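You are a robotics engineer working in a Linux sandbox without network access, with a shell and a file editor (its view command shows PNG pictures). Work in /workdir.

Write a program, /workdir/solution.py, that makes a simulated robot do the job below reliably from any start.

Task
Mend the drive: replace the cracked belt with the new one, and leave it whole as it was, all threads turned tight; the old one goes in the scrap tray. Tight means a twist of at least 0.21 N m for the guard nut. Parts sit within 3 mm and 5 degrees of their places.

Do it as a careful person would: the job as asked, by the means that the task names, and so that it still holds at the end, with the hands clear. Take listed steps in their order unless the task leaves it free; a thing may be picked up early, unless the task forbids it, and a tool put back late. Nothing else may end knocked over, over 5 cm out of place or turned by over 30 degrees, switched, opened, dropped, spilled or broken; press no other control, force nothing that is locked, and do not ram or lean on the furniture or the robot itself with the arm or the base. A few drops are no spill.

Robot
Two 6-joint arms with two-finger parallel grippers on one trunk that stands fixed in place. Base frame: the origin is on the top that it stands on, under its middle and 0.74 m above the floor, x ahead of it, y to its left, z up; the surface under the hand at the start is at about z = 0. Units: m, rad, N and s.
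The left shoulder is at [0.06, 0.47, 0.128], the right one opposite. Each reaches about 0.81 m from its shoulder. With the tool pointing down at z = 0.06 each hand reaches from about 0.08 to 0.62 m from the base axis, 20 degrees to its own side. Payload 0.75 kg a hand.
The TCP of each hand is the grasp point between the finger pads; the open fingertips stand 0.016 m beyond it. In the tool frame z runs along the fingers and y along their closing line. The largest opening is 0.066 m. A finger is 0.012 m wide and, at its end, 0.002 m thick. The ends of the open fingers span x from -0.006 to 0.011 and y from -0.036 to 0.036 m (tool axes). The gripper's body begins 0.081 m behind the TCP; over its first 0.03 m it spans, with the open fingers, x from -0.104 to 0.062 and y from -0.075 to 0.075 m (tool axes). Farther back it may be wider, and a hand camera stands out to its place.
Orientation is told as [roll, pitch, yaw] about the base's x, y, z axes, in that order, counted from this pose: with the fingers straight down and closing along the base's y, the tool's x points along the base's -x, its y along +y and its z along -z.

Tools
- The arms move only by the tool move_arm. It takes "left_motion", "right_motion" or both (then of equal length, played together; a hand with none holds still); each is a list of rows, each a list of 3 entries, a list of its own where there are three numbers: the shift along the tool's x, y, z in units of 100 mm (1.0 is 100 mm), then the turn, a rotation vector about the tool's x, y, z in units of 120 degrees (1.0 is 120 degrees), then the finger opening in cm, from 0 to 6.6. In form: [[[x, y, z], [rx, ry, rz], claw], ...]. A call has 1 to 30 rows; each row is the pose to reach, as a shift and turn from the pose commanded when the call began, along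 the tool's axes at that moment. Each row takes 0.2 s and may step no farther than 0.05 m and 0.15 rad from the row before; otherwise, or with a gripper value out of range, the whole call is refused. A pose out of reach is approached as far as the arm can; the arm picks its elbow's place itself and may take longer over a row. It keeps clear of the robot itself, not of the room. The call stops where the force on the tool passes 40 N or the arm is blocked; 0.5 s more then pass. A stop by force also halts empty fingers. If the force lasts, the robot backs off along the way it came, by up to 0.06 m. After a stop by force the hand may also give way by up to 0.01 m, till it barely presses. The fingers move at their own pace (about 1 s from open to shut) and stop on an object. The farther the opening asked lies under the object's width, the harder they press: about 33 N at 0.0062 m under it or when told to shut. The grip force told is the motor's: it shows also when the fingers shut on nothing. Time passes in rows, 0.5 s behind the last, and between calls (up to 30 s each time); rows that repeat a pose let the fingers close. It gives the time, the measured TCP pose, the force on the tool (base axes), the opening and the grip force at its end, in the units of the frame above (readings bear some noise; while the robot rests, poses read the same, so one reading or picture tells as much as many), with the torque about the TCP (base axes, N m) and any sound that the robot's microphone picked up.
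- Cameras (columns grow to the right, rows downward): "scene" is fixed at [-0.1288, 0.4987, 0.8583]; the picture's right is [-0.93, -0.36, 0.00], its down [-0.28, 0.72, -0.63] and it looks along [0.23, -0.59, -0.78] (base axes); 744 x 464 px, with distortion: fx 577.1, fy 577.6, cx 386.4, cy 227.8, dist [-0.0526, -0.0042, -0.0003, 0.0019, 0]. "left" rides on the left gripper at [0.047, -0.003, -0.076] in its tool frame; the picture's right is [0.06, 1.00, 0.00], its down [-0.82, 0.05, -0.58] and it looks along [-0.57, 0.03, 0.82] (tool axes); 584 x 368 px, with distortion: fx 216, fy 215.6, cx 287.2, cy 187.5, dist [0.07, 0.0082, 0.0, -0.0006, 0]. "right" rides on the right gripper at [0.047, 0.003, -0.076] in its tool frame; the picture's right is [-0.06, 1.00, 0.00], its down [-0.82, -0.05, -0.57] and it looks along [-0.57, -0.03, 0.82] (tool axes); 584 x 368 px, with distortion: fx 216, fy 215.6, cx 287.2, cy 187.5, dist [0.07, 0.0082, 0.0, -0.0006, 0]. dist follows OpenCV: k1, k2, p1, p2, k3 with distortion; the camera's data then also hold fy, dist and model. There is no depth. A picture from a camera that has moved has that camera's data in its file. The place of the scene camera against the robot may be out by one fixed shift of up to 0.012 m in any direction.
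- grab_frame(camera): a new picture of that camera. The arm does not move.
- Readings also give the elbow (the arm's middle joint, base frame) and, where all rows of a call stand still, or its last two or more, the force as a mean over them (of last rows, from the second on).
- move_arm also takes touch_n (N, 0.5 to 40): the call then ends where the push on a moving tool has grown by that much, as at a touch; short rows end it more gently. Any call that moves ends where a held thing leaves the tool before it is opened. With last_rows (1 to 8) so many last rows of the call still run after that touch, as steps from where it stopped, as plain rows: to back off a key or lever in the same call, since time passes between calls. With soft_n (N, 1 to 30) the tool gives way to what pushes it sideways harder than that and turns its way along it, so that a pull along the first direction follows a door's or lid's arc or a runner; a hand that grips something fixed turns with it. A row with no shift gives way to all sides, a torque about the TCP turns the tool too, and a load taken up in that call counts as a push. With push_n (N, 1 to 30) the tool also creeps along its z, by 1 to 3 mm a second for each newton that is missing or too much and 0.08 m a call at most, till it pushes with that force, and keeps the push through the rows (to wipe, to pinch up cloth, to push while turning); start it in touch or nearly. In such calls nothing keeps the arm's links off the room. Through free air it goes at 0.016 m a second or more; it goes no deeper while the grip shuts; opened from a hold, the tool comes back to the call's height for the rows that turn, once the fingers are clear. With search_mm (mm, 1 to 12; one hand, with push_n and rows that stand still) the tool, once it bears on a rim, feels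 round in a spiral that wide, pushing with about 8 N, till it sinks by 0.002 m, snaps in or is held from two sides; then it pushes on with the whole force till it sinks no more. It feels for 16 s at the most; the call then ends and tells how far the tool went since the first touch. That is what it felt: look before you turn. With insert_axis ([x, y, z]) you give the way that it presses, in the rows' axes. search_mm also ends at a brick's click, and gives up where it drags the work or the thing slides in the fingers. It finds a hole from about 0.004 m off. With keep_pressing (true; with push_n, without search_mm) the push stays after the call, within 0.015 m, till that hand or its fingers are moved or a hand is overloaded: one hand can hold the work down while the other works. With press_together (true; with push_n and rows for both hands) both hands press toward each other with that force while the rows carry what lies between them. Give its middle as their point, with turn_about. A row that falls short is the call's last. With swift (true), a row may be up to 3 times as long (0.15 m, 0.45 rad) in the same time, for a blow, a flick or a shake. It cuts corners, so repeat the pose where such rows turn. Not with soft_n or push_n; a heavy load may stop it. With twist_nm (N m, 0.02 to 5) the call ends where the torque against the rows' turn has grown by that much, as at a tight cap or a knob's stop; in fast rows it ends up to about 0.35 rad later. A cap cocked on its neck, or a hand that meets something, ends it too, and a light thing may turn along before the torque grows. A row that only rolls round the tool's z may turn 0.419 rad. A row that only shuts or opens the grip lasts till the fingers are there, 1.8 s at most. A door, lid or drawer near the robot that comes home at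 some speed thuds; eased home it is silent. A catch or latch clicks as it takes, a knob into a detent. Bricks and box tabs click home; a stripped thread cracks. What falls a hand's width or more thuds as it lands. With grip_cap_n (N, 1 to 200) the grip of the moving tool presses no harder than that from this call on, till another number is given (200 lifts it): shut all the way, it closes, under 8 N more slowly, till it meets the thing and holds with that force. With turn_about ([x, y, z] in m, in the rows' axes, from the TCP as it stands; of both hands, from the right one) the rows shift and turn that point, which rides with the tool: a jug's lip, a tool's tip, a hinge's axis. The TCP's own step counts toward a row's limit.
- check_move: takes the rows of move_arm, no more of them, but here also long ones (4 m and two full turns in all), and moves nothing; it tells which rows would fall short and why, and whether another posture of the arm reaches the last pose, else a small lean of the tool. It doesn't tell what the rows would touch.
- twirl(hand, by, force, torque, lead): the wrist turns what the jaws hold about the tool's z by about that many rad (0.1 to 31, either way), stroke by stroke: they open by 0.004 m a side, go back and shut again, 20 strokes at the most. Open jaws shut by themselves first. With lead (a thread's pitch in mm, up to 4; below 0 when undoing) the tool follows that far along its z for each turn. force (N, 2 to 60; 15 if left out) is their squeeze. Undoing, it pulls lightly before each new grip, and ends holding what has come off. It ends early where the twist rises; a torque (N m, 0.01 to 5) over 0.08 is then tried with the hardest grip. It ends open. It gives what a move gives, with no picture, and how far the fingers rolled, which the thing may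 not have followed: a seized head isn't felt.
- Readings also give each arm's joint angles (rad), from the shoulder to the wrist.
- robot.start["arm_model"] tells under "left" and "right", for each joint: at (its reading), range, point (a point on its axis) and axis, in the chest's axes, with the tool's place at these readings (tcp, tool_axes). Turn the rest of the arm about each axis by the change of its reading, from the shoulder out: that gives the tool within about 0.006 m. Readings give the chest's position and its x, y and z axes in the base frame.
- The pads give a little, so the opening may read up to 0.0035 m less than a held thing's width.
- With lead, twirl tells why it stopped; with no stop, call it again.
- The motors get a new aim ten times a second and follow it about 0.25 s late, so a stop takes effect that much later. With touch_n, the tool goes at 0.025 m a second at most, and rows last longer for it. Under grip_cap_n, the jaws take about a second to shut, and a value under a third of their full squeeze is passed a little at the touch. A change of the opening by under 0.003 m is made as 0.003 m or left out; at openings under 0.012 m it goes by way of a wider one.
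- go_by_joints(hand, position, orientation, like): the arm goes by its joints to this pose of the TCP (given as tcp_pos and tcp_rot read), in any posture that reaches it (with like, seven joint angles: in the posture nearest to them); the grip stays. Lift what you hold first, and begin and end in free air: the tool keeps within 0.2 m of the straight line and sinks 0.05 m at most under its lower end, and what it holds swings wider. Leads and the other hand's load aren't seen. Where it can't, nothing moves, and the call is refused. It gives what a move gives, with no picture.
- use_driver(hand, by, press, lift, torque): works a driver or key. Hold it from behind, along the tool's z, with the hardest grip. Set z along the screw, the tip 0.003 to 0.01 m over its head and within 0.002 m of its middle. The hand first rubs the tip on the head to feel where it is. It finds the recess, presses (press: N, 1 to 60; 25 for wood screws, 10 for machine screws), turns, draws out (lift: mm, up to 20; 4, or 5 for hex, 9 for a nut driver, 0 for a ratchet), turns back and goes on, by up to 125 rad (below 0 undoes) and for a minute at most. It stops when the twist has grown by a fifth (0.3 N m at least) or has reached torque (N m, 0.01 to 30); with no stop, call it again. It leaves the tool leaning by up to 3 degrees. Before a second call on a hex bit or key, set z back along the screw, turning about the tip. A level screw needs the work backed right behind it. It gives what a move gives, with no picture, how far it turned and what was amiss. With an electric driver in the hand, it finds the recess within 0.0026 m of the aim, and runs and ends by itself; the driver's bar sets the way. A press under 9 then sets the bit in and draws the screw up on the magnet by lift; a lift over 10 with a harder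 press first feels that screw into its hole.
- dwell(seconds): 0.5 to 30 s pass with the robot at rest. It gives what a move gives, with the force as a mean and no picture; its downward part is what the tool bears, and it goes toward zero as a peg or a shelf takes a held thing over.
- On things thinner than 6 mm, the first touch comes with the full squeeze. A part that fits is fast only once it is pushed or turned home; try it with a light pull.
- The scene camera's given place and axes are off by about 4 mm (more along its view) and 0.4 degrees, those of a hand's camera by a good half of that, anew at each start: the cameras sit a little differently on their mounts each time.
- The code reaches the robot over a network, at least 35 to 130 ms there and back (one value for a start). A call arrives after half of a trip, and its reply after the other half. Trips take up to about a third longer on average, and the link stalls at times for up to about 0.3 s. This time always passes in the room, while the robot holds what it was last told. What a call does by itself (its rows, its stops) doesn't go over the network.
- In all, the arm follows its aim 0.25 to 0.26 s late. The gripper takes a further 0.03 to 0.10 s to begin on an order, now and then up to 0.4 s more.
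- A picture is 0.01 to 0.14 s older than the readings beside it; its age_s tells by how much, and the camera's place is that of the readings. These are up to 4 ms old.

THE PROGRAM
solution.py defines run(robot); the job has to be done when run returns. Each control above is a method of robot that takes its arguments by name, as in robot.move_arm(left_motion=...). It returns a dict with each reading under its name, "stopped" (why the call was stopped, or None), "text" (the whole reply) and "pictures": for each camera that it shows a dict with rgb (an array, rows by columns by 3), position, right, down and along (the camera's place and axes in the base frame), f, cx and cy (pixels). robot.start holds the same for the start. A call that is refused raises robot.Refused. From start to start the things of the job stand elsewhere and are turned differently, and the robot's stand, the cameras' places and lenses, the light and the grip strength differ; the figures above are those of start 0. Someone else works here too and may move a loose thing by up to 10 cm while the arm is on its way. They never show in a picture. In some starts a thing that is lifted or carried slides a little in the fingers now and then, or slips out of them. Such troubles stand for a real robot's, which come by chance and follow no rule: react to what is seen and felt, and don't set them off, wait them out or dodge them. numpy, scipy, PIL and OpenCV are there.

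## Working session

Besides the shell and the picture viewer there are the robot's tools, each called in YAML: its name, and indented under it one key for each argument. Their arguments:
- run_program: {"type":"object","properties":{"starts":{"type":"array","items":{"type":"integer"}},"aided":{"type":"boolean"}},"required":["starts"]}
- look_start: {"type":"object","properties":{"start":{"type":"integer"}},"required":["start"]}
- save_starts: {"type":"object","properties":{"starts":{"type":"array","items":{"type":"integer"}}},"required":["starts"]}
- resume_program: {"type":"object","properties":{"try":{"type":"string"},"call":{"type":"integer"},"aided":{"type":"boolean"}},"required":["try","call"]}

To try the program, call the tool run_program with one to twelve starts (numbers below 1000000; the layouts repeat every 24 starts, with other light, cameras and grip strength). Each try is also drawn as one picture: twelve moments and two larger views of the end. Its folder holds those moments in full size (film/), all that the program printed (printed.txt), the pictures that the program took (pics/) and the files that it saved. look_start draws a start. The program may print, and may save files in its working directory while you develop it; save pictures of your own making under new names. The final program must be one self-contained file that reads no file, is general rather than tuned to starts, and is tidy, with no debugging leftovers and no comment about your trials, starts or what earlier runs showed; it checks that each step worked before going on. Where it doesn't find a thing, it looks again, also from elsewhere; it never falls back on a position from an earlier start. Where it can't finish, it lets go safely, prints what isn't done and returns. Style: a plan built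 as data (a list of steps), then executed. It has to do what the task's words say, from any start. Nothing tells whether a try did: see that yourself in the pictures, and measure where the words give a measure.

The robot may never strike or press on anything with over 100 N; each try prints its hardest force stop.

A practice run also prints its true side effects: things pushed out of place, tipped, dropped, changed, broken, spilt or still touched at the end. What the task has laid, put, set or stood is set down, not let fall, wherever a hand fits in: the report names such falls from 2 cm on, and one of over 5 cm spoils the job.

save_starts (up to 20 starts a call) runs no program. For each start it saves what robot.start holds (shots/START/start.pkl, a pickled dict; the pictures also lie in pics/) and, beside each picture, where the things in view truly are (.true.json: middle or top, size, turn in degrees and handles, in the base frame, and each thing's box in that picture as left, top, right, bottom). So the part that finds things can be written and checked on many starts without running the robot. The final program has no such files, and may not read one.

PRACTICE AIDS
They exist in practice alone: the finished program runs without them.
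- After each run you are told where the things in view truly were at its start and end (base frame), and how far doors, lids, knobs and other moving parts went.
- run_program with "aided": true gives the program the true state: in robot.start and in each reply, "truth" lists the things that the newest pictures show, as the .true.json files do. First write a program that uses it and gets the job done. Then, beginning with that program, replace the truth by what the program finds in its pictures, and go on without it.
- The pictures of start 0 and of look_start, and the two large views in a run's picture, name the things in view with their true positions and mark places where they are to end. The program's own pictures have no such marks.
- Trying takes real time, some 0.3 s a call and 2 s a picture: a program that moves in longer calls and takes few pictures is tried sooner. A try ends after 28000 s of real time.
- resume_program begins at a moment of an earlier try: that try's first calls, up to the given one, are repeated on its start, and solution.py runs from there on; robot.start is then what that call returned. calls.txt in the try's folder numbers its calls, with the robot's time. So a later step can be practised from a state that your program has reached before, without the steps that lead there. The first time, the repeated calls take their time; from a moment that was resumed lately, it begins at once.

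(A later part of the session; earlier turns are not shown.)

```bash
cd /workdir && sed -n 520,1080p solution.py
```

```text
        self.read(robot.start)
        self.claw, self.last_seen = min(self.gap, OPEN), self.pose()

    def read(self, reply):
        reading = {key[len(self.side) + 1:]: value for key, value in reply.items() if key.startswith(self.side + "_")}
        T = pose(reading["tcp_pos"], Rotation.from_euler("xyz", reading["tcp_rot"]).as_matrix() @ DOWN)
        rough = np.array(reading["joint angles"])[Chain.JOINTS]
        exact = self.kinematics.inverse(T, rough)
        self.joints = rough if exact is None else exact
        self.gap, self.force = reading["finger_gap"], np.array(reading["wrist_force"])
        self.torque = np.array(reading["torque"])
        self.stopped = reply["stopped"]
        self.heard += " ".join(line for line in reply["text"].splitlines() if "heard" in line)

    def pose(self, mean=None, joints=None):
        mean = self.belief.mean if mean is None else mean
        T = self.kinematics.forward((self.joints if joints is None else joints) + mean[self.joint_slots])[0]
        return pose(mean[self.shift_slots]) @ T @ nudge(mean[self.wobble_slots])

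    def aim(self):
        """Where the tool would stand if nothing held it back."""
        return self.pose(joints=self.joints + self.owed)

    def eye(self, mean=None):
        return self.pose(mean) @ self.mount

    def chain(self):
        return [*self.joint_slots, *self.shift_slots, *self.wobble_slots]

    def joints_for(self, goal, near=None):
        """The joint readings at which the tool truly stands at goal, or None."""
        mean = self.belief.mean
        goal = pose(-mean[self.shift_slots]) @ goal @ inv(nudge(mean[self.wobble_slots]))
        joints = self.kinematics.inverse(goal, (self.joints if near is None else near) + mean[self.joint_slots])
        return None if joints is None else joints - mean[self.joint_slots]

    def friction(self, joints):
        """How far each joint's aim has to lead before the joint follows."""
        reach = length((self.kinematics.forward(joints)[0][:3, 3] - self.kinematics.points[0])[:2])
        return np.array([3, 4 + 26 * reach, 9, 2, 5, 3]) * 1e-3

    def polar(self, T):
        """A tool pose as bearing, reach and height from the shoulder, two leans and the wrist's swing."""
        x, y = (T[:3, 3] - self.shoulder)[:2]
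        bearing = np.arctan2(y, x)
        angles = Rotation.from_matrix(rot([0, 0, -bearing]) @ T[:3, :3] @ DOWN).as_euler("XYZ")
        return np.r_[bearing, np.hypot(x, y), T[2, 3], angles]

    def cartesian(self, polars):
        """The tool poses of polar ones."""
        bearing, reach, z = np.transpose(polars)[:3]
        T = np.tile(np.eye(4), (len(polars), 1, 1))
        T[:, :3, 3] = self.shoulder * [1, 1, 0] + np.c_[reach * np.cos(bearing), reach * np.sin(bearing), z]
        turn = Rotation.from_euler("z", bearing[:, None]) * Rotation.from_euler("XYZ", np.array(polars)[:, 3:])
        T[:, :3, :3] = turn.as_matrix() @ DOWN
        return T

    def viewpoint(self, towards, reach, z, swing):
        """An upright polar pose on the line from the shoulder towards a thing; swing is in degrees."""
        return np.array([self.polar(towards)[0], reach, z, 0, 0, swing * DEG])

    def stretch(self, poses):
        """How far the wrist is from the shoulder at each tool pose."""
        return length(poses[..., :3, 3] - HAND_LENGTH * poses[..., :3, 2] - self.shoulder)

    def drawn_in(self, polars):
        """Polar poses, brought nearer to the shoulder where they would overstretch the arm."""
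        excess = np.maximum(self.stretch(self.cartesian(polars)) - 0.594, 0)
        return polars - np.outer(1.4 * excess, [0, 1, 0, 0, 0, 0])

    def way(self, corners, pace):
        """The tool poses, one a row, from here through polar corners; the first and last steps are short."""
        corners = np.array([self.polar(self.aim()), *corners])
        change = np.diff(corners, axis=0)
        far = length(np.c_[change[:, 0] * np.maximum(corners[1:, 1], corners[:-1, 1]), change[:, 1:3]])
        turn = np.abs(change[:, 0] + change[:, 5]) + length(change[:, 3:5])
        rows = np.cumsum(np.r_[0, np.maximum(far / pace, np.maximum(turn, np.abs(change[:, 5])) / 0.11) + 1e-6])
        count = int(rows[-1]) + 1
        shares = np.cumsum([0.5] + [1] * (count - 1) + [0.5] if count > 2 else [1] * count) / count
        return self.cartesian(np.transpose([np.interp(shares * rows[-1], rows, column) for column in corners.T]))

    def follow(self, waypoints, rest=1, lead=True, wound=0.5, **options):
        """Move through joint readings, one a row, leading each joint by its friction.

        The share wound of what the joints fall short of is taken to stay in them as a spring's tension.
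        """
        before, slack, rows = self.joints + self.owed, self.slack, [np.zeros(6)]
        aim = self.kinematics.forward(before + slack * self.friction(before))[0]
        for joints, ahead in zip(waypoints, waypoints[2:] + waypoints[-1:] * 2):
            if lead:
                slack = np.clip(slack + 2 * (ahead - before) / self.friction(joints), -1, 1)
            step = offset(inv(aim) @ self.kinematics.forward(joints + slack * self.friction(joints))[0])
            count = int(max(length((step - rows[-1])[:3]) / 0.048, length((step - rows[-1])[3:]) / 0.145)) + 1
            rows.extend(np.linspace(rows[-1], step, count + 1)[1:])
            before = joints
        self.send([(row, self.claw) for row in rows[1:] + rows[-1:] * rest], **options)
        if not self.stopped:
            self.slack, self.owed = slack, wound * (waypoints[-1] - self.joints)

    def send(self, rows, **options):
        """Play rows of (shift and turn, claw)."""
        motion = [[(step[:3] * 10).tolist(), (step[3:] / (120 * DEG)).tolist(), claw * 100] for step, claw in rows]
        self.read(self.robot.move_arm(**{self.side + "_motion": motion}, **options))
        if self.stopped:
            self.slack, self.owed = np.zeros(6), np.zeros(6)
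        if self.load and self.gap < 0.4 * self.load.width:
            raise Trouble(f"the {self.load.name} has left the fingers")

    def move(self, corners, pace=35 * MM, **options):
        """Go through polar corners; False if the move was stopped."""
        waypoints = [self.joints]
        for T in self.way(corners, pace):
            waypoints.append(self.joints_for(T, waypoints[-1]))
            if waypoints[-1] is None:
                raise Trouble(f"the way of the {self.side} arm is out of its reach")
        for part in np.array_split(waypoints[1:], 1 + len(waypoints) // 27):
            self.follow(list(part), **options)
            if self.stopped:
                return False
        return True

    def feel(self, goals, pace=2 * MM):
        """Go through poses where something may be in the way; False if the move was stopped."""
        return self.move([self.polar(goal) for goal in goals], pace, wound=1)

    def trim(self, goal, side=0.6 * MM, along=0.6 * MM, up=2 * MM, lean=0.9 * DEG):
        """Work off what friction has left of the way to goal; side counts along the fingers' closing line."""
        self.owed = np.zeros(6)
        for _ in range(10):
            miss = offset(goal, self.pose())
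            ahead, aside = miss[:2] @ unit(goal[:2, :2].T).T
            if np.hypot(aside / side, ahead / along) < 1 and abs(miss[2]) < up and length(miss[3:]) < lean:
                return True
            if self.stopped or self.force[2] > 22:
                break
            before, friction = self.joints, self.friction(self.joints)
            step = np.linalg.solve(self.kinematics.jacobian(before)[1], miss * [1, 1, 0.7, 0.5, 0.5, 0.5])
            self.follow([before + step], lead=False, wound=0)
            self.slack = np.clip(self.slack + (step - self.joints + before) / friction, -1, 1)
        return False

    def set_claw(self, claw, **options):
        self.claw = claw
        self.send([(np.zeros(6), claw)], **options)

    def relax(self):
        """Give way to the force on the tool till little of it is left."""
        for _ in range(3):
            if length(self.force) > 5:
                self.send([(np.r_[GIVE * self.force @ self.pose()[:3, :3], 0, 0, 0], self.claw)] * 2)
        self.slack, self.owed = np.zeros(6), np.zeros(6)

    def roll_room(self):
        """How far the wrist can roll about the tool's z, backward (below 0) and forward."""
        return np.sort((np.array([-2.9, 2.9]) - self.joints[5]) * -np.sign(self.kinematics.axes[5, 2]))

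    def roll(self, stages, rate=0.415, **options):
        """Pass through stages of (angle about the tool's z, shift along it, claw), all counted from the start."""
        rows, before = [], np.zeros(6)
        for angle, shift, self.claw in stages:
            stage = np.array([0, 0, shift, 0, 0, angle])
            count = max(1, int(np.ceil(abs(angle - before[5]) / rate)))
            rows += [(row, self.claw) for row in np.linspace(before, stage, count + 1)[1:]]
            before = stage
        self.slack, self.owed = np.zeros(6), np.zeros(6)
        self.send(rows, **options)

    def picture(self):
        picture = Picture(self.robot.grab_frame(camera=self.side)["pictures"][self.side])
        moved = offset(self.pose(), self.last_seen)
        self.belief.forget(self.wobble_slots, WOBBLE, 0.9 * np.exp(-length(moved[:3]) / 0.08 - length(moved[3:])))
        self.last_seen, picture.camera, picture.gap, picture.joints = self.pose(), self.eye(), self.gap, self.joints
        for sign in (-1, 1):
            for solid in FINGER_SOLIDS:
                corners = (solid + [0, self.gap / 2, 0]) * [1, sign, 1]
                pixels = picture.project(np.linspace(corners[:, None], corners[None], 8).reshape(-1, 3), self.mount)
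                cv2.fillConvexPoly(picture.hidden, cv2.convexHull(pixels.round().astype(np.int32)), 1)
        picture.hidden = cv2.dilate(picture.hidden, np.ones((5, 5)))
        return picture

    def find_mount(self, pictures):
        """Fit the camera's place on the hand to the fingers' edges; returns the share of them that fits."""
        belief, mean = Belief(), np.zeros(6)
        belief.add([2 * MM] * 3 + [0.25 * DEG] * 3)
        for reach in (20, 12, 6, 3, 2, 2):
            self.mount, measured = CAMERA_MOUNT[self.side] @ nudge(mean), []
            for picture in pictures:
                picture.camera, hidden, picture.hidden = self.mount, picture.hidden, 0 * picture.hidden
                for sign in (-1, 1):
                    for (a, b), count in zip((FINGER_EDGES + [0, picture.gap / 2, 0]) * [1, sign, 1], (8, 20, 20)):
                        points = np.linspace(a, b, count)[2:-2]
                        pixels = picture.project(points)
                        normals = unit(picture.project(points + 1e-3 * (b - a)) - pixels)[:, ::-1] * [-sign, sign]
                        found, clear, _ = picture.find_edges(pixels, normals, np.full(len(points), DARK), reach)
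                        measured.append(np.c_[-picture.slopes(points, normals), found, clear])
                picture.hidden = hidden
            slopes, found, clear = (np.vstack(measured)[:, columns] for columns in (slice(6), 6, 7))
            mean, _ = belief.solve(slopes, found + slopes @ mean, clear / (1 + (3 * found / reach) ** 2) / 0.3 ** 2)
        self.mount = CAMERA_MOUNT[self.side] @ nudge(mean)
        return np.mean((clear > 0.5) & (np.abs(found) < 0.6))



# ---------------------------------------------------------------- the parts

STUD_X = 112
PULLEYS = {"large": (-52, 32), "small": (60, 22)}
BELT_LEAN = np.arcsin(10 / 112)


def belt_pieces():
    """The belt as a ring of short pieces round the pulleys' places; its toothed inside is not traced."""
    (x0, r0), (x1, r1) = PULLEYS.values()
    side = np.pi / 2 - BELT_LEAN
    corners = [(x0, r0 - 2, a) for a in np.linspace(side, 2 * np.pi - side, 13)]
    corners += [(x1, r1 - 2, a) for a in np.linspace(-side, side, 9)]
    pieces = []
    for thickness, traced in ((0.5, True), (3.5, False)):
        posts = [np.array([[x + r * np.cos(a), r * np.sin(a), z] for r in (outer - thickness, outer) for z in (0, 15)])
                 for x, outer, a in corners]
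        pieces += [(np.vstack([a, b]) * MM, DARK, traced) for a, b in zip(posts, posts[1:] + posts[:1])]
    return pieces


DRIVE = Shape([box((-160, -135), (-50, 50), (0, 4), DARK), box((135, 160), (-50, 50), (0, 4), DARK),
               box((-135, 135), (-50, 50), (0, 4), DARK, 0, False),
               box((-135, 135), (-46, 46), (4, 46), DARK, 0, False), box((-137, 137), (-51.6, 51.6), (46, 50), METAL)]
              + [disc(x, radius, z, METAL, 6, False) for x in (-STUD_X, STUD_X)
                 for radius, z in ((7, (50, 105)), (4, (105, 122)))])
WHEELS = Shape([disc(x, radius - less, z, METAL, 16, False) for x, radius in PULLEYS.values()
                for less, z in ((0, (52, 56)), (6, (56, 73)))])
GUARD = Shape([box((-128, 128), (-39, 39), (15, 18), YELLOW), box((-128, 128), (-41, -38), (0, 18), YELLOW, 1.2),
               box((-128, 128), (38, 41), (0, 18), YELLOW, 1.2), box((-25, 25), (-7, 7), (18, 40), DARK, 3)])
NUT = Shape([disc(0, 14.5, (6, 18), DARK), disc(0, 9, (0, 6), DARK, 16)])
FLANGES = {size: Shape([disc(0, radius, (0, 3), RED), disc(0, 11.8, (3, 18), RED, 16)])
           for size, (_, radius) in PULLEYS.items()}
BELT = Shape(belt_pieces())
TRAY = Shape([box((-120, 120), (-75, 75), (0, 8), RED)]
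             + [box((-120, 120), (63 * sign, 75 * sign), (8, 45), RED) for sign in (-1, 1)]
             + [box((108 * sign, 120 * sign), (-75, 75), (8, 45), RED) for sign in (-1, 1)])
MAST = np.vstack([disc(x, 21, (z, z), DARK, 12)[0] for x, z in ((0, 90), (-185, 600))]), DARK, False
STAND = Shape([MAST, disc(0, 45, (0, 50), LIGHT, 16, False), disc(0, 38, (50, 115), DARK, 12, False)]
              + [solid for y in (-470, 470) for solid in (
                  disc(60, 105, (0, 20), DARK, 12, False, y), disc(60, 62, (20, 80), DARK, 12, False, y),
                  disc(60, 50, (80, 150), DARK, 12, False, y),
                  box((-110, 60), (y - 45, y + 45), (0, 60), DARK, 0, False))])
ALL_ROUND = np.arange(0, 360, 15) * DEG
PADS = flat(z=8 * MM)
IN_HAND = np.array([1 * MM, 0.3 * MM, 1 * MM, 0.8 * DEG, 3 * DEG, 0.8 * DEG])


class Part(Body):
    """A loose thing.

    It is known by its paint, and held across its width by the tool at one of grips, spun by one of turns and first
    opened to claw. It meets its pins at entry over its place and has play on them; its ends lie span from its middle.
    """
    paint, turns, span = DARK, [0.0], 0.0
    owner = place = last_place = grip = None

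    def belongs(self, owner, x, z):
        self.owner, self.place = owner, flat(x * MM, 0, z * MM)
        return self

    def home(self):
        return self.owner.pose() @ self.place

    def mount(self):
        self.put(self.owner, self.place, spread(0.15, 0.1, 0.05, 0.05))
        return self

    def spare_grips(self):
        """Leaning grips for a round part that lies too close to something for an upright one."""
        leans = (-16 * DEG, 16 * DEG) if self.parent is None and not self.span else ()
        return [self.grips[0] @ PADS @ nudge([0, 0, 0, 0, lean, 0]) @ inv(PADS) for lean in leans]

    def off_home(self):
        return offset(inv(self.home()) @ self.pose())

    def is_near_home(self, point):
        return self.owner is not None and length((point - self.home()[:3, 3])[:2]) < 12 * MM

    def over_home(self, end=1):
        """How high the part's higher (1) or lower (-1) end is over its place."""
        return self.off_home()[2] + end * self.span * abs(self.off_home()[4])

    def doubt(self, sigma):
        """The standard deviations of a pose without the turn, where the part is round."""
        return sigma * [1, 1, 1, 1, 1, self.span > 0]

    def slide(self, scale, lean=0.0):
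        """Allow for a slide between the pads, starting from a guessed lean."""
        pads = inv(self.seat) @ PADS
        self.seat = self.seat @ pads @ nudge([0, 0, 0, 0, lean, 0]) @ inv(pads)
        R, point = pads[:3, :3], pads[:3, 3]
        axes = np.block([[R, np.cross(point, R.T).T], [0 * R, R]])
        self.belief.loosen(self.slots, axes * self.doubt(scale * IN_HAND))

    def hangs_askew(self):
        return tilt(inv(self.parent.pose()) @ self.pose() @ self.grip) > 22 * DEG

    def lose(self):
        self.last_place, self.parent, self.seat = self.pose()[:3, 3], None, None


class Nut(Part):
    width, claw, entry, play, turns = 29 * MM, 45 * MM, 14 * MM, 1 * MM, ALL_ROUND
    grips = [grip_at(z=21 * MM)]


class Flange(Part):
    width, claw, entry, play, turns, paint = 23 * MM, 40 * MM, 10 * MM, 0.8 * MM, ALL_ROUND, RED
    grips = [grip_at(z=23.5 * MM)]


class Guard(Part):
    width, claw, entry, play, span, paint = 14 * MM, 36 * MM, 17 * MM, 0.6 * MM, STUD_X * MM, YELLOW
    grips = [grip_at(z=38 * MM, yaw=yaw) for yaw in (0, np.pi)]


class Belt(Part):
    width, claw, entry, span, turns = 2.2 * MM, 20 * MM, 17 * MM, 80 * MM, [0.0, -12 * DEG, 12 * DEG]
    grips = [grip_at(x * MM, side * (24 - x * np.tan(BELT_LEAN)) * MM, 19 * MM, yaw - side * BELT_LEAN)
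             @ pose(rotation=rot([0, -lean * DEG, 0]))
             for x, yaw in ((24, np.pi), (-2, 0)) for side in (-1, 1) for lean in (0, 8, 15)]


class NewBelt(Belt):
    paint = GREEN


class Tray(Part):
    span, paint = 120 * MM, RED


# ---------------------------------------------------------------- seeing

GRID = 4 * MM
CELLS = np.stack(np.meshgrid(np.arange(-0.3, 0.7, GRID), np.arange(-0.75, 0.75, GRID), indexing="ij"), -1)
GOOD_SHARE = 0.7


def top_view(picture, values, z, placed, paint=None):
    """A map of a picture's values on the level plane z.

    It is nan where the fingers or placed shapes show, but for what lies under the plane and has another paint.
    """
    coarse = np.stack(np.meshgrid(np.arange(1.5, picture.width, 4), np.arange(1.5, picture.height, 4)), -1)
    eye, rays = picture.camera[:3, 3], picture.rays(coarse)
    distance, painted = cast(placed, eye, rays)
    covered = np.isfinite(distance) & ((eye[2] + distance * rays[:, 2] > z) | (painted == paint))
    covered = cv2.resize(np.float32(covered).reshape(coarse.shape[:2]), picture.rgb.shape[1::-1]) + picture.hidden
    values = np.where(cv2.dilate(covered, np.ones((9, 9))) > 0.5, np.nan, values).astype(np.float32)
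    return picture.sample(picture.project(np.dstack([CELLS, np.full(CELLS.shape[:2], z)])), values, np.nan)


def likenesses(picture, shape, paint, z, placed, allowed=1.0):
    """The level poses at height z where a picture shows most of a paint on a shape and least around it."""
    seen = top_view(picture, paints(picture.image)[..., paint], z + shape.middle[2], placed, paint)
    size = int(shape.radius / GRID) + 8
    across = np.arange(-2 * size, 2 * size + 1) * GRID / 2
    outside = heights([(shape, np.eye(4))], np.stack(np.meshgrid(across, across, indexing="ij"), -1)) == 0
    apart = ndimage.distance_transform_edt(outside) * GRID / 2
    yaws, scores = np.arange(0, 360, 6) if shape.radius > 0.06 else [0], []
    for yaw in yaws:
        turned = ndimage.rotate(apart, yaw, reshape=False, order=1, cval=1)[::2, ::2]
        on, off = [band / band.sum() for band in (turned < 3 * MM, (turned > 11 * MM) & (turned < 26 * MM))]
        scores.append(cv2.filter2D(np.nan_to_num(seen), -1, on) - cv2.filter2D(np.nan_to_num(seen, nan=0.3), -1, off))
    scores, best = np.array(scores) * allowed, []
    while len(best) < 3 and scores.max() > 0.15:
        k, i, j = np.unravel_index(scores.argmax(), scores.shape)
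        best.append(flat(*CELLS[i, j], z, yaws[k] * DEG))
        alike = np.abs(wrap(np.array(yaws) - yaws[k], 360)) < 60
        scores[alike] *= length(CELLS - CELLS[i, j]) > 0.04
    return best


class Scene:
    """The bodies on the table, and how pictures correct what is known of them."""

    def __init__(self):
        self.belief = Belief()
        self.bodies = []

    def add(self, kind, *details):
        self.bodies.append(kind(self.belief, *details))
        return self.bodies[-1]

    def known(self, but=()):
        return [body for body in self.bodies if body.is_placed() and body not in but]

    def placed(self, but=()):
        return [(body.shape, body.pose()) for body in self.known(but)]

    def match(self, arm, picture, wanted, rough=(), needed=()):
        """Correct the belief by those wanted bodies that the picture shows about where they should be.

        Returns the share of the outline found of each. Nothing is corrected unless the needed ones are among them.
        """
        wanted = [body for body in wanted if body.is_placed()]
        while wanted:
            mean, cov, seen = fit(self.belief, arm, picture, self.known(), wanted, [b for b in rough if b in wanted])
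            misfits = [body for body, (size, share) in seen.items() if size > 15 and share < GOOD_SHARE]
            worst = min(misfits, key=lambda body: seen[body][1], default=None)
            if worst in needed or any(seen[body][0] < 40 for body in needed):
                break
            if worst is None:
                self.belief.mean, self.belief.cov = mean, cov
                return {body: share for body, (size, share) in seen.items() if size > 15}
            wanted.remove(worst)
        picture.camera = arm.eye()
        return {}


# ---------------------------------------------------------------- where there is room

HOVER = 35 * MM
HIGHEST = 0.31
CLUTTER_HEIGHT = 0.28
# The cost of coming within so many mm above and beside known and unknown things.
SOLID_MARGINS = [(5, 0, 0), (1, 5, 8), (0.3, 10, 16), (0.1, 18, 28)]
CLUTTER_MARGINS = [(0.5, 10, 0), (0.2, 15, 20), (0.05, 15, 48)]


def grown(values, radius):
    size = 2 * round(radius / GRID) + 1
    return cv2.dilate(values.astype(np.float32), cv2.getStructuringElement(cv2.MORPH_ELLIPSE, (size, size)))


def cell_of(points):
    index = ((points[..., :2] - CELLS[0, 0]) / GRID + 0.5).astype(int)
    return np.clip(index[..., 0], 0, CELLS.shape[0] - 1), np.clip(index[..., 1], 0, CELLS.shape[1] - 1)


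def leaning_board(cells):
    """The heights of an unknown thing over some cells, were it a board that faces the robot and leans back."""
    def front(axes, depth):
        local = cells @ axes
        return local[local[:, 0] < local[:, 0].min() + depth]

    axes = max((rot([0, 0, yaw])[:2, :2] for yaw in np.arange(-40, 41, 2) * DEG), key=lambda R: len(front(R, 0.04)))
    (near, right), (_, left) = front(axes, 0.1).min(0), front(axes, 0.1).max(0)
    depth, across = np.moveaxis(CELLS @ axes, -1, 0)
    inside = (right < across) & (across < left) & (depth < (cells @ axes)[:, 0].max())
    return inside * np.maximum(2.5 * (depth - near), 0)


def hand_probes(claw, load=None, held=None):
    """Points on a hand with open fingers, and on a load that it holds."""
    finger = FINGER.probes + [0, claw / 2, 0]
    return np.vstack([PALM.probes, finger, finger * [1, -1, 1]] + ([apply(held, load.shape.probes)] if load else []))


def strain(arm, T):
    """How awkward a tool pose is for an arm; infinite where it cannot work."""
    _, reach, _, _, _, swing = arm.polar(T @ flat(z=-HAND_LENGTH))
    stretch = max(arm.stretch(T), arm.stretch(raised(T, HOVER)))
    if stretch > 0.592 or reach < 0.15 or abs(swing) > 166 * DEG:
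        return np.inf
    return 2 * ramp(stretch, 0.44, 0.592) ** 2 + 2 * ramp(reach, 0.24, 0.15) ** 2 + 0.1 * swing ** 2 + tilt(T)


class Bench(Scene):
    """The scene with a map of the table: where it is blank, and where unknown things stand."""

    def __init__(self):
        super().__init__()
        self.clutter = np.zeros(CELLS.shape[:2])
        self.blank = self.clutter > 0

    def map_table(self, pictures):
        votes = np.zeros((3, *CELLS.shape[:2]))
        for picture in pictures:
            grey, top = picture.image.mean(-1), picture.image.max(-1)
            grain = np.abs(cv2.GaussianBlur(grey, (0, 0), 1) - cv2.GaussianBlur(grey, (0, 0), 3)) / (grey + 0.1)
            blank = (grey > 0.42) & (picture.image.min(-1) > 0.85 * top) & (grain < 0.022)
            floor = (picture.image[..., 1] > 1.15 * picture.image[..., 0]) & (grey < 0.5)
            seen = top_view(picture, blank + 2.0 * floor, 0, self.placed())
            slant = length(CELLS - picture.camera[:2, 3]) / picture.camera[2, 3]
            weight = (slant < 1.7) / (1 + slant ** 2) ** 2
            votes += weight * np.array([np.abs(seen - 1) < 0.3, seen > 1.7, np.isfinite(seen)])
        floor, blank = votes[1] > 0.5 * votes[2], votes[0] > 0.65 * votes[2]
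        floor = grown(ndimage.binary_opening(floor, iterations=4), 16 * MM) > 0
        known = grown(heights(self.placed(), CELLS), 12 * MM) > 0
        patches, _ = ndimage.label((votes[2] > 0) & ~blank & ~floor & ~known)
        large = np.bincount(patches.ravel()) > 40
        patches, _ = ndimage.label(-grown(-grown((patches > 0) & large[patches], 44 * MM), 36 * MM) > 0)
        mounds = 4 * GRID * ndimage.distance_transform_edt(patches)
        boards = [leaning_board(CELLS[patches == k]) for k in np.unique(patches[mounds > CLUTTER_HEIGHT])]
        self.clutter = np.minimum(np.max([mounds, *boards], 0), CLUTTER_HEIGHT)
        self.blank = np.pad((((votes[2] > 0) | known) & ~floor & (self.clutter == 0))[1:-1, 1:-1], 1)

    def hazard(self, but=()):
        """A function that tells how near probes on the tool come to anything, at each of some tool poses."""
        solid = heights(self.placed(but), CELLS)
        layers = [(weight, grown(np.where(tops > 0, tops + above * MM, -1), beside * MM))
                  for tops, margins in ((solid, SOLID_MARGINS), (self.clutter, CLUTTER_MARGINS))
                  for weight, above, beside in margins]

        def rate(poses, probes):
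            points = probes @ np.swapaxes(poses[:, :3, :3], 1, 2) + poses[:, None, :3, 3]
            cells = cell_of(points)
            touches = [(weight, (points[..., 2] < tops[cells]).sum(1)) for weight, tops in layers]
            underground = (points[..., 2] < -2 * MM).any(1)
            return sum(weight * np.log2(1 + count) / 2 for weight, count in touches) + 5 * underground
        return rate

    def route(self, arm, goal):
        """The polar corners of a short way to goal that keeps clear of everything."""
        start, end = arm.polar(arm.pose()), arm.polar(goal)
        rate = self.hazard([arm.load])
        probes = hand_probes(max(arm.claw, arm.gap), arm.load, arm.load and inv(arm.pose()) @ arm.load.pose())
        low, routes = max(start[2], end[2]), []
        levels = np.arange(low, max(low, HIGHEST) + 0.02, 0.03)
        for z, first, last, detour, turned in product(levels, (0, 0.3), (1, 0.7), (0, -0.07, 0.07, -0.15), (0.5, 0, 1)):
            corners = start + np.outer([first, 0.5, last, 1], end - start)
            corners[:3, 2] = z
            corners[1, 1] = max(corners[1, 1] + detour, 0.18)
            corners[:3, 5] = start[5] + (end - start)[5] * np.interp([first, 0.5, last], [0, 0.5, 1], [0, turned, 1])
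            corners[:3, 5] += (turned != 0.5) * (start[0] + (end - start)[0] * turned - corners[:3, 0]) * [0, 1, 0]
            corners[:3] = arm.drawn_in(corners[:3])
            poses = arm.way(corners, 25 * MM)
            stretch = arm.stretch(poses)
            if stretch.max() < max(0.595, stretch[0]) + MM and np.abs(corners[:, 5]).max() < 172 * DEG:
                routes.append((len(poses) * 0.1 + rate(poses, probes).sum(), corners))
        if not routes:
            raise Trouble(f"the {arm.side} arm has no way there")
        return min(routes, key=lambda route: route[0])[1]

    def easiest(self, choices, but, claw, load=None):
        """The choice with the least strain and hazard among (choice, arm, tool poses, extra cost)."""
        rate, rated = self.hazard(but), []
        for choice, arm, poses, extra in choices:
            probes = hand_probes(claw, load, load and inv(arm.pose()) @ load.pose())
            cost = extra + sum(strain(arm, T) for T in poses)
            if np.isfinite(cost):
                rated.append((cost + rate(np.array(poses), probes).sum(), choice))
        if not rated:
            raise Trouble("no hand reaches there")
        return min(rated, key=lambda entry: entry[0])[1]

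    def parking(self, arm, part, grip, reserved=()):
        """A blank place on the table for a part, as near to where it is as there is room."""
        taken = heights(self.placed([part]) + list(reserved), CELLS) > 0
        room = np.minimum(ndimage.distance_transform_edt(~taken), ndimage.distance_transform_edt(self.blank) + 3) * GRID
        spots = CELLS[::2, ::2][room[::2, ::2] > 30 * MM]
        spots = spots[np.abs(length(spots - arm.shoulder[:2]) - 0.33) < 0.15]
        crowded = ramp(ndimage.distance_transform_edt(self.clutter < 0.08) * GRID, 0.14, 0.03)
        now, choices = part.pose(), []
        bearings = np.arctan2(*(spots - arm.shoulder[:2]).T[::-1])
        journey = 3 * length(spots - now[:2, 3]) + 0.8 * np.abs(bearings - arm.polar(now)[0])
        for turn in np.arange(-90, 91, 15) * DEG if part.span else [0]:
            yaw = heading(now) + turn
            covered = cell_of(spots[:, None] + apply(flat(yaw=yaw), part.shape.probes)[:, :2])
            free = room[covered].min(1)
            cost = journey + 0.3 * abs(turn) + 2 * crowded[covered].max(1) + 1.5 * ramp(free, 40 * MM, 18 * MM) ** 2
            for k in np.flatnonzero(free > 18 * MM):
                choices.append((cost[k], flat(*spots[k], 0, yaw if part.span else bearings[k])))
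        choices.sort(key=lambda choice: choice[0])
        return self.easiest([(T, arm, [T @ grip], cost) for cost, T in choices[:600]], [part], part.claw)
```

```bash
cd /workdir && sed -n 1080,1400p solution.py
```

```text
# ---------------------------------------------------------------- the job

REST = np.array([0, 0.25, HIGHEST, 0, 0, 0])
TABLE_MIDDLE = flat(0.15)
HIGH_VIEWS = [(0.22, 0.28, 0), (0.30, 0.29, 80), (0.30, 0.29, -80)]
LOW_VIEWS = [(0.28, 0.19, 30), (0.36, 0.19, -25), (0.45, 0.18, 0)]
PULLEY_VIEWS = [(0.28, 0.18, 0), (0.36, 0.17, 0), (0.3, 0.2, 30)]
SHELVES = np.array([0, 8, 18, 50, 108]) * MM
SLIDES = [(1, 0)] + [(3, lean * DEG) for lean in (0, -10, 10, -20, 20)]
LONG_PART_SLIDES = SLIDES + [(3, lean * DEG) for lean in (-35, 35, -50, 50, -65, 65, -80, 80)]
NUDGES = np.array([[0, 0], [0, 0], [0, 1.5], [0, -1.5], [1.5, 0], [-1.5, 0]]) * MM
SMALL_END = flat(PULLEYS["small"][0] * MM)
PITCH = 1.25 * MM
THREAD = 5.6 * 2 * np.pi
FREE_NUT = 7 * MM
TIGHT = 0.21


class Job(Bench):
    def __init__(self, robot):
        super().__init__()
        self.arms = [Arm(robot, self.belief, side) for side in ("left", "right")]
        self.add(Body, "stand", STAND).put(None, np.eye(4), np.zeros(6))
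        self.drive, self.wheels = self.add(Part, "drive", DRIVE), self.add(Body, "pulleys", WHEELS)
        self.guard = self.add(Guard, "guard", GUARD).belongs(self.drive, 0, 90).mount()
        self.nuts = [self.add(Nut, name, NUT).belongs(self.drive, x, 108).mount()
                     for name, x in (("first nut", -STUD_X), ("second nut", STUD_X))]
        self.flanges = [self.add(Flange, size + " flange", FLANGES[size]).belongs(self.wheels, x, 73).mount()
                        for size, (x, _) in PULLEYS.items()]
        self.old_belt = self.add(Belt, "cracked belt", BELT).belongs(self.wheels, 0, 56).mount()
        self.new_belt = self.add(NewBelt, "new belt", BELT).belongs(self.wheels, 0, 56)
        self.tray = self.add(Tray, "scrap tray", TRAY)
        self.near, self.far = self.arms
        self.tried_grips = []

    def named(self, name):
        return next(body for body in self.bodies if body.name == name)

    # ---- looking

    def landmarks(self):
        mounted = [part for part in (self.guard, *self.nuts) if part.parent is part.owner]
        if self.guard not in mounted:
            mounted = [part for part in (*self.flanges, self.old_belt, self.new_belt) if part.parent is part.owner]
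        return [self.drive, *mounted]

    def look(self, arm, *parts, rough=(), picture=None):
        """Correct the belief by a picture; returns how well it shows the parts, or 0 if they are not there."""
        others = [body for body in self.landmarks() if body not in parts]
        shares = self.match(arm, picture or arm.picture(), [*parts, *others], rough, parts)
        return min(shares[body] for body in parts or shares) if shares else 0

    def guess(self, arm, picture, part, parent, seat, sigma):
        """Try whether a picture shows a part at about some place."""
        part.put(parent, seat, part.doubt(sigma))
        if not self.look(arm, part, picture=picture):
            part.parent = part.seat = None
        return part.is_placed()

    def spot(self, arm, picture, part, levels=(0.0,), allowed=True):
        """Seek a part in a picture, lying on one of some levels."""
        placed = self.placed([part])
        support = heights(placed, CELLS)
        for z in levels:
            here = allowed & (np.abs(support - z) < MM) & (length(CELLS - arm.pose()[:2, 3]) < 0.3)
            for T in likenesses(picture, part.shape, part.paint, z, placed, here) if here.any() else []:
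                if self.guess(arm, picture, part, None, T, spread(10, 0, 0, 6)):
                    return True
        return False

    def spot_drive(self, arm, picture):
        nearby = length(CELLS - arm.pose()[:2, 3]) < 0.3
        for T in likenesses(picture, GUARD, YELLOW, self.guard.place[2, 3], self.placed(), nearby):
            self.drive.put(None, T @ inv(self.guard.place), spread(50, 0, 0, 10))
            if self.look(arm, self.guard, rough=[self.drive, self.guard], picture=picture):
                return True
            self.drive.seat = None
        return False

    def sweep(self, around=None):
        """Bring a hand to one viewpoint after another, first those near a place."""
        views = [(arm, arm.cartesian([[-side * bearing * DEG, reach, 0.3, 0, 0, swing * DEG]]))
                 for arm, side in zip(self.arms, (1, -1)) if not arm.load for bearing in (100, 70, 40, 10, -30)
                 for reach, swing in ((0.22, 0), (0.34, 70), (0.34, -70), (0.42, 0))]
        if around is not None:
            views.sort(key=lambda view: length(apply(view[1][0], [-0.05, 0, 0.3]) - around))
        for arm, view in views:
            if self.hazard()(view, hand_probes(arm.claw))[0] < 0.5:
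                self.travel(arm, view[0])
                yield arm

    def find(self, part):
        """Look for a part whose place is not known, from more and more viewpoints and in a growing circle."""
        if part.is_placed():
            return
        for number, arm in enumerate(self.sweep(part.last_place)):
            picture = arm.picture()
            if part.last_place is None:
                self.spot(arm, picture, part)
            elif not (part.is_near_home(part.last_place)
                      and self.guess(arm, picture, part, part.owner, part.place, spread(1.5, 5, 3, 1))):
                circle = length(CELLS - part.last_place[:2]) < 0.13 + 0.02 * number
                self.spot(arm, picture, part, SHELVES, circle & (self.clutter < 0.05))
            if part.is_placed():
                return
        raise Trouble(f"the {part.name} is nowhere to be seen")

    def sees(self, arm, part):
        picture = arm.picture()
        return self.look(arm, part, picture=picture) or self.look(arm, part, rough=[part], picture=picture)

    def missed(self, part, how, loose=False):
        """The trouble of having missed a part; a loose one has to be found anew."""
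        if loose or not part.parent:
            part.lose()
        return Trouble(f"the {part.name} {how}")

    def confirm(self, arm, part, loose=False):
        if not self.sees(arm, part):
            raise self.missed(part, "is not where it was", loose)

    def sees_load(self, arm):
        """Measure anew how the load lies in the fingers; False if it cannot be made out."""
        part, picture, belief = arm.load, arm.picture(), self.belief
        before = best = part.seat, belief.mean, belief.cov
        record = 0
        for scale, lean in LONG_PART_SLIDES if part.span else SLIDES:
            if record < 0.8:
                part.seat, belief.mean, belief.cov = before
                part.slide(scale, lean)
                share = self.look(arm, part, picture=picture)
                if share > record + 0.1:
                    record, best = share, (part.seat, belief.mean, belief.cov)
        part.seat, belief.mean, belief.cov = best
        return record > 0

    def check_load(self, arm):
        if not self.sees_load(arm) or arm.load.hangs_askew():
            raise Trouble(f"the {arm.load.name} does not lie in the fingers as it should")

    # ---- moving

    def go(self, arm, goal, pace, **options):
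        self.pass_along(arm, [arm.polar(goal)], pace=pace, **options)

    def pass_along(self, arm, corners, **options):
        if not arm.move(corners, **options):
            raise Trouble(f"the {arm.side} arm was stopped: {arm.stopped}")

    def travel(self, arm, goal):
        for other in self.arms:
            if other is not arm and length(other.polar(other.pose()) - REST) > 0.2:
                self.pass_along(other, self.route(other, other.cartesian([REST])[0]))
        self.pass_along(arm, self.route(arm, goal))

    def hop(self, arm, goal):
        """Go to a polar pose at the greater of the two heights."""
        corners = np.array([arm.polar(arm.pose()), goal, goal])
        corners[:2, 2] = corners[:, 2].max()
        self.pass_along(arm, arm.drawn_in(corners))

    def rise(self, arm, height, pace=5 * MM):
        """Draw the tool straight up, as far as the arm reaches."""
        goal = raised(arm.pose(), height)
        while arm.stretch(goal) > 0.598 and goal[2, 3] > arm.pose()[2, 3] + 2 * MM:
            goal = raised(goal, -2 * MM)
        for _ in range(4):
            self.go(arm, goal, pace, wound=0)
            if arm.pose()[2, 3] > goal[2, 3] - 6 * MM:
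                return
        raise Trouble(f"the {arm.side} arm does not come up")

    def sink(self, arm, goal, force=10, lowest=-5 * MM, until=lambda: False):
        """Lower the tool along goal's vertical till it bears with that force; returns how high over goal it is."""
        aim = arm.aim()[2, 3] - goal[2, 3]
        while True:
            height = arm.pose()[2, 3] - goal[2, 3]
            lag = height - aim
            if arm.force[2] > force and lag > 0.5 * MM or lag > 15 * MM or height < lowest or until():
                return height
            aim -= 3.5 * MM if height > 3 * MM else 2 * MM
            if not arm.feel([raised(goal, aim)]):
                return arm.pose()[2, 3] - goal[2, 3]

    # ---- handling

    def reach_for(self, part, arms, goals=lambda grip: []):
        """Set the open fingers round a part, with a grip that also suits the poses that goals gives for it."""
        self.find(part)
        choices, grips = [], [(grip, 0) for grip in part.grips] + [(grip, 0.8) for grip in part.spare_grips()]
        for arm, (grip, extra), turn in product(arms, grips, part.turns):
            T = spun(part.pose() @ grip, turn)
            extra += sum(length(offset(T, tried) * [1, 1, 0, 0.03, 0.03, 0.03]) < 0.02 for tried in self.tried_grips)
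            choices.append(((arm, grip, turn), arm, [T, *goals(grip)], extra + 4 * abs(turn) * (part.span > 0)))
        arm, grip, turn = self.easiest(choices, [part, self.old_belt, self.wheels], part.claw)

        def target():
            return spun(part.pose() @ grip, turn)

        self.tried_grips.append(target())
        arm.claw = part.claw
        self.travel(arm, raised(target(), HOVER))
        self.confirm(arm, part)
        self.go(arm, raised(target(), 0.6 * HOVER), 8 * MM)
        self.go(arm, target(), 6 * MM)
        for _ in range(2):
            arm.trim(target(), 1.2 * MM, 2.5 * MM if isinstance(part, Belt) else 1.3 * MM)
            if arm.pose()[2, 3] > target()[2, 3] + 6 * MM:
                raise self.missed(part, "cannot be reached that way")
            self.confirm(arm, part)
            if length(offset(target(), arm.pose())[:2]) < 2.5 * MM:
                break
        return arm, grip, turn

    def pick_up(self, arm, part, grip, turn):
        arm.set_claw(0)
        if not 0.5 * part.width < arm.gap < part.width + 3 * MM:
            self.open_and_rise(arm, part)
            raise self.missed(part, "did not come between the fingers")
        tool, loose = arm.pose(), part.parent is None
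        slip = offset(inv(tool) @ spun(part.pose(), turn, tool[:3, 3]) @ grip)
        part.put(arm, nudge(slip * [1, 0, 1, 0, 1, 0]) @ inv(grip), part.doubt(IN_HAND / 2))
        arm.load, part.grip = part, grip
        if loose:
            self.draw_clear(arm)
        self.rise(arm, 40 * MM)
        self.check_load(arm)
        if not loose and part.over_home(end=-1) < part.entry + 10 * MM:
            arm.relax()
            self.rise(arm, 25 * MM, 3 * MM)
            self.check_load(arm)

    def draw_clear(self, arm):
        """Move a load away from anything that is so close that it could catch there as it rises."""
        lifted = raised(arm.pose(), 6 * MM)
        goals = np.array([flat(*15 * MM * rot([0, 0, angle])[:2, 0]) @ lifted for angle in ALL_ROUND] + [lifted])
        hazards = self.hazard([arm.load])(goals, hand_probes(arm.gap, arm.load, inv(arm.pose()) @ arm.load.pose()))
        best = np.argmin(hazards + 100 * ramp(arm.stretch(goals), 0.595, 0.6))
        if hazards[best] < hazards[-1] - 0.7:
            self.pass_along(arm, [arm.polar(lifted), arm.polar(goals[best])], pace=4 * MM)

    def take(self, part, arms, goals=lambda grip: []):
        """Grip a part and lift it clear; returns the arm that has it."""
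        if part.parent not in self.arms:
            arm, grip, turn = self.reach_for(part, arms, goals)
            self.pick_up(arm, part, grip, turn)
        return part.parent

    def open_and_rise(self, arm, part):
        arm.load = None
        arm.set_claw(part.claw)
        self.rise(arm, HOVER, 8 * MM)

    def let_go(self, arm, parent, z, sigma):
        """Open the fingers, leaving the load level on its support, and see where it has come to lie."""
        part = arm.load
        arm.relax()
        T = part.pose() if parent is None else inv(parent.pose()) @ part.pose()
        part.put(parent, flat(*T[:2, 3], z, heading(T)), part.doubt(sigma))
        self.open_and_rise(arm, part)
        if not self.sees(arm, part):
            self.rise(arm, HOVER, 8 * MM)
            self.confirm(arm, part, loose=True)

    def tool_for(self, arm, T):
        """The tool's pose that puts its load at T."""
        return T @ inv(arm.load.pose()) @ arm.pose()

    def set_down(self, arm, place, parent=None, hover=HOVER):
        self.travel(arm, self.tool_for(arm, raised(place(), hover)))
        seen = self.sees_load(arm)
        if parent:
            self.confirm(arm, parent)
        if seen:
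            self.go(arm, self.tool_for(arm, raised(place(), 8 * MM)), 8 * MM)
        if self.sink(arm, self.tool_for(arm, place()), 6) > 6 * MM and seen:
            self.blank = self.blank & (length(CELLS - place()[:2, 3]) > 0.04)
            raise Trouble(f"something is in the way of the {arm.load.name}")
        self.let_go(arm, parent, place()[2, 3], spread(2, 0, 0, 2))

    def lay_flat(self, arm, place):
        """Stand a load that hangs askew on its low end, and lower the hand round that end."""
        part, upright = arm.load, place @ arm.load.grip
        hanging = apply(upright @ inv(arm.pose()) @ part.pose(), part.shape.probes)
        low = hanging[:, 2].argmin()
        end = apply(place, part.shape.probes[low]) * [1, 1, 0]
        spokes = upright[:3, 3] - np.linspace(hanging[low], end, 8)
        arc = [pose(end + length(spokes[-1]) * spoke, upright[:3, :3]) for spoke in unit(spokes)]
        self.travel(arm, raised(arc[0], HOVER))
        if not arm.feel(arc, 3 * MM):
            raise Trouble(f"the {part.name} does not lie down")
        part.put(arm, inv(part.grip), part.doubt(IN_HAND))
        self.let_go(arm, None, 0, spread(6, 0, 0, 5))

    def park(self, arm):
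        part, reserved = arm.load, []
        if self.guard.parent is self.drive:
            facing = min(Guard.grips, key=lambda grip: strain(arm, self.guard.pose() @ grip))
            reserved = [(GUARD, self.parking(arm, self.guard, facing))]
        if part.hangs_askew():
            self.lay_flat(arm, self.parking(arm, part, part.grip, reserved))
        else:
            spot = self.parking(arm, part, inv(part.pose()) @ arm.pose(), reserved)
            self.set_down(arm, lambda: spot)

    def line_up(self, arm, goal, side, along, lean):
        """Bring the load to where goal says, measuring it in the fingers on the way."""
        self.check_load(arm)
        self.go(arm, goal(), 7 * MM)
        for _ in range(2):
            arm.trim(goal(), side, along, 2.5 * MM, lean)
            self.check_load(arm)
            if length(offset(goal(), arm.pose())[:2]) < 1.5 * min(side, along):
                return

    def back_out(self, arm):
        arm.relax()
        self.rise(arm, arm.load.entry + 12 * MM - arm.load.off_home()[2])
```

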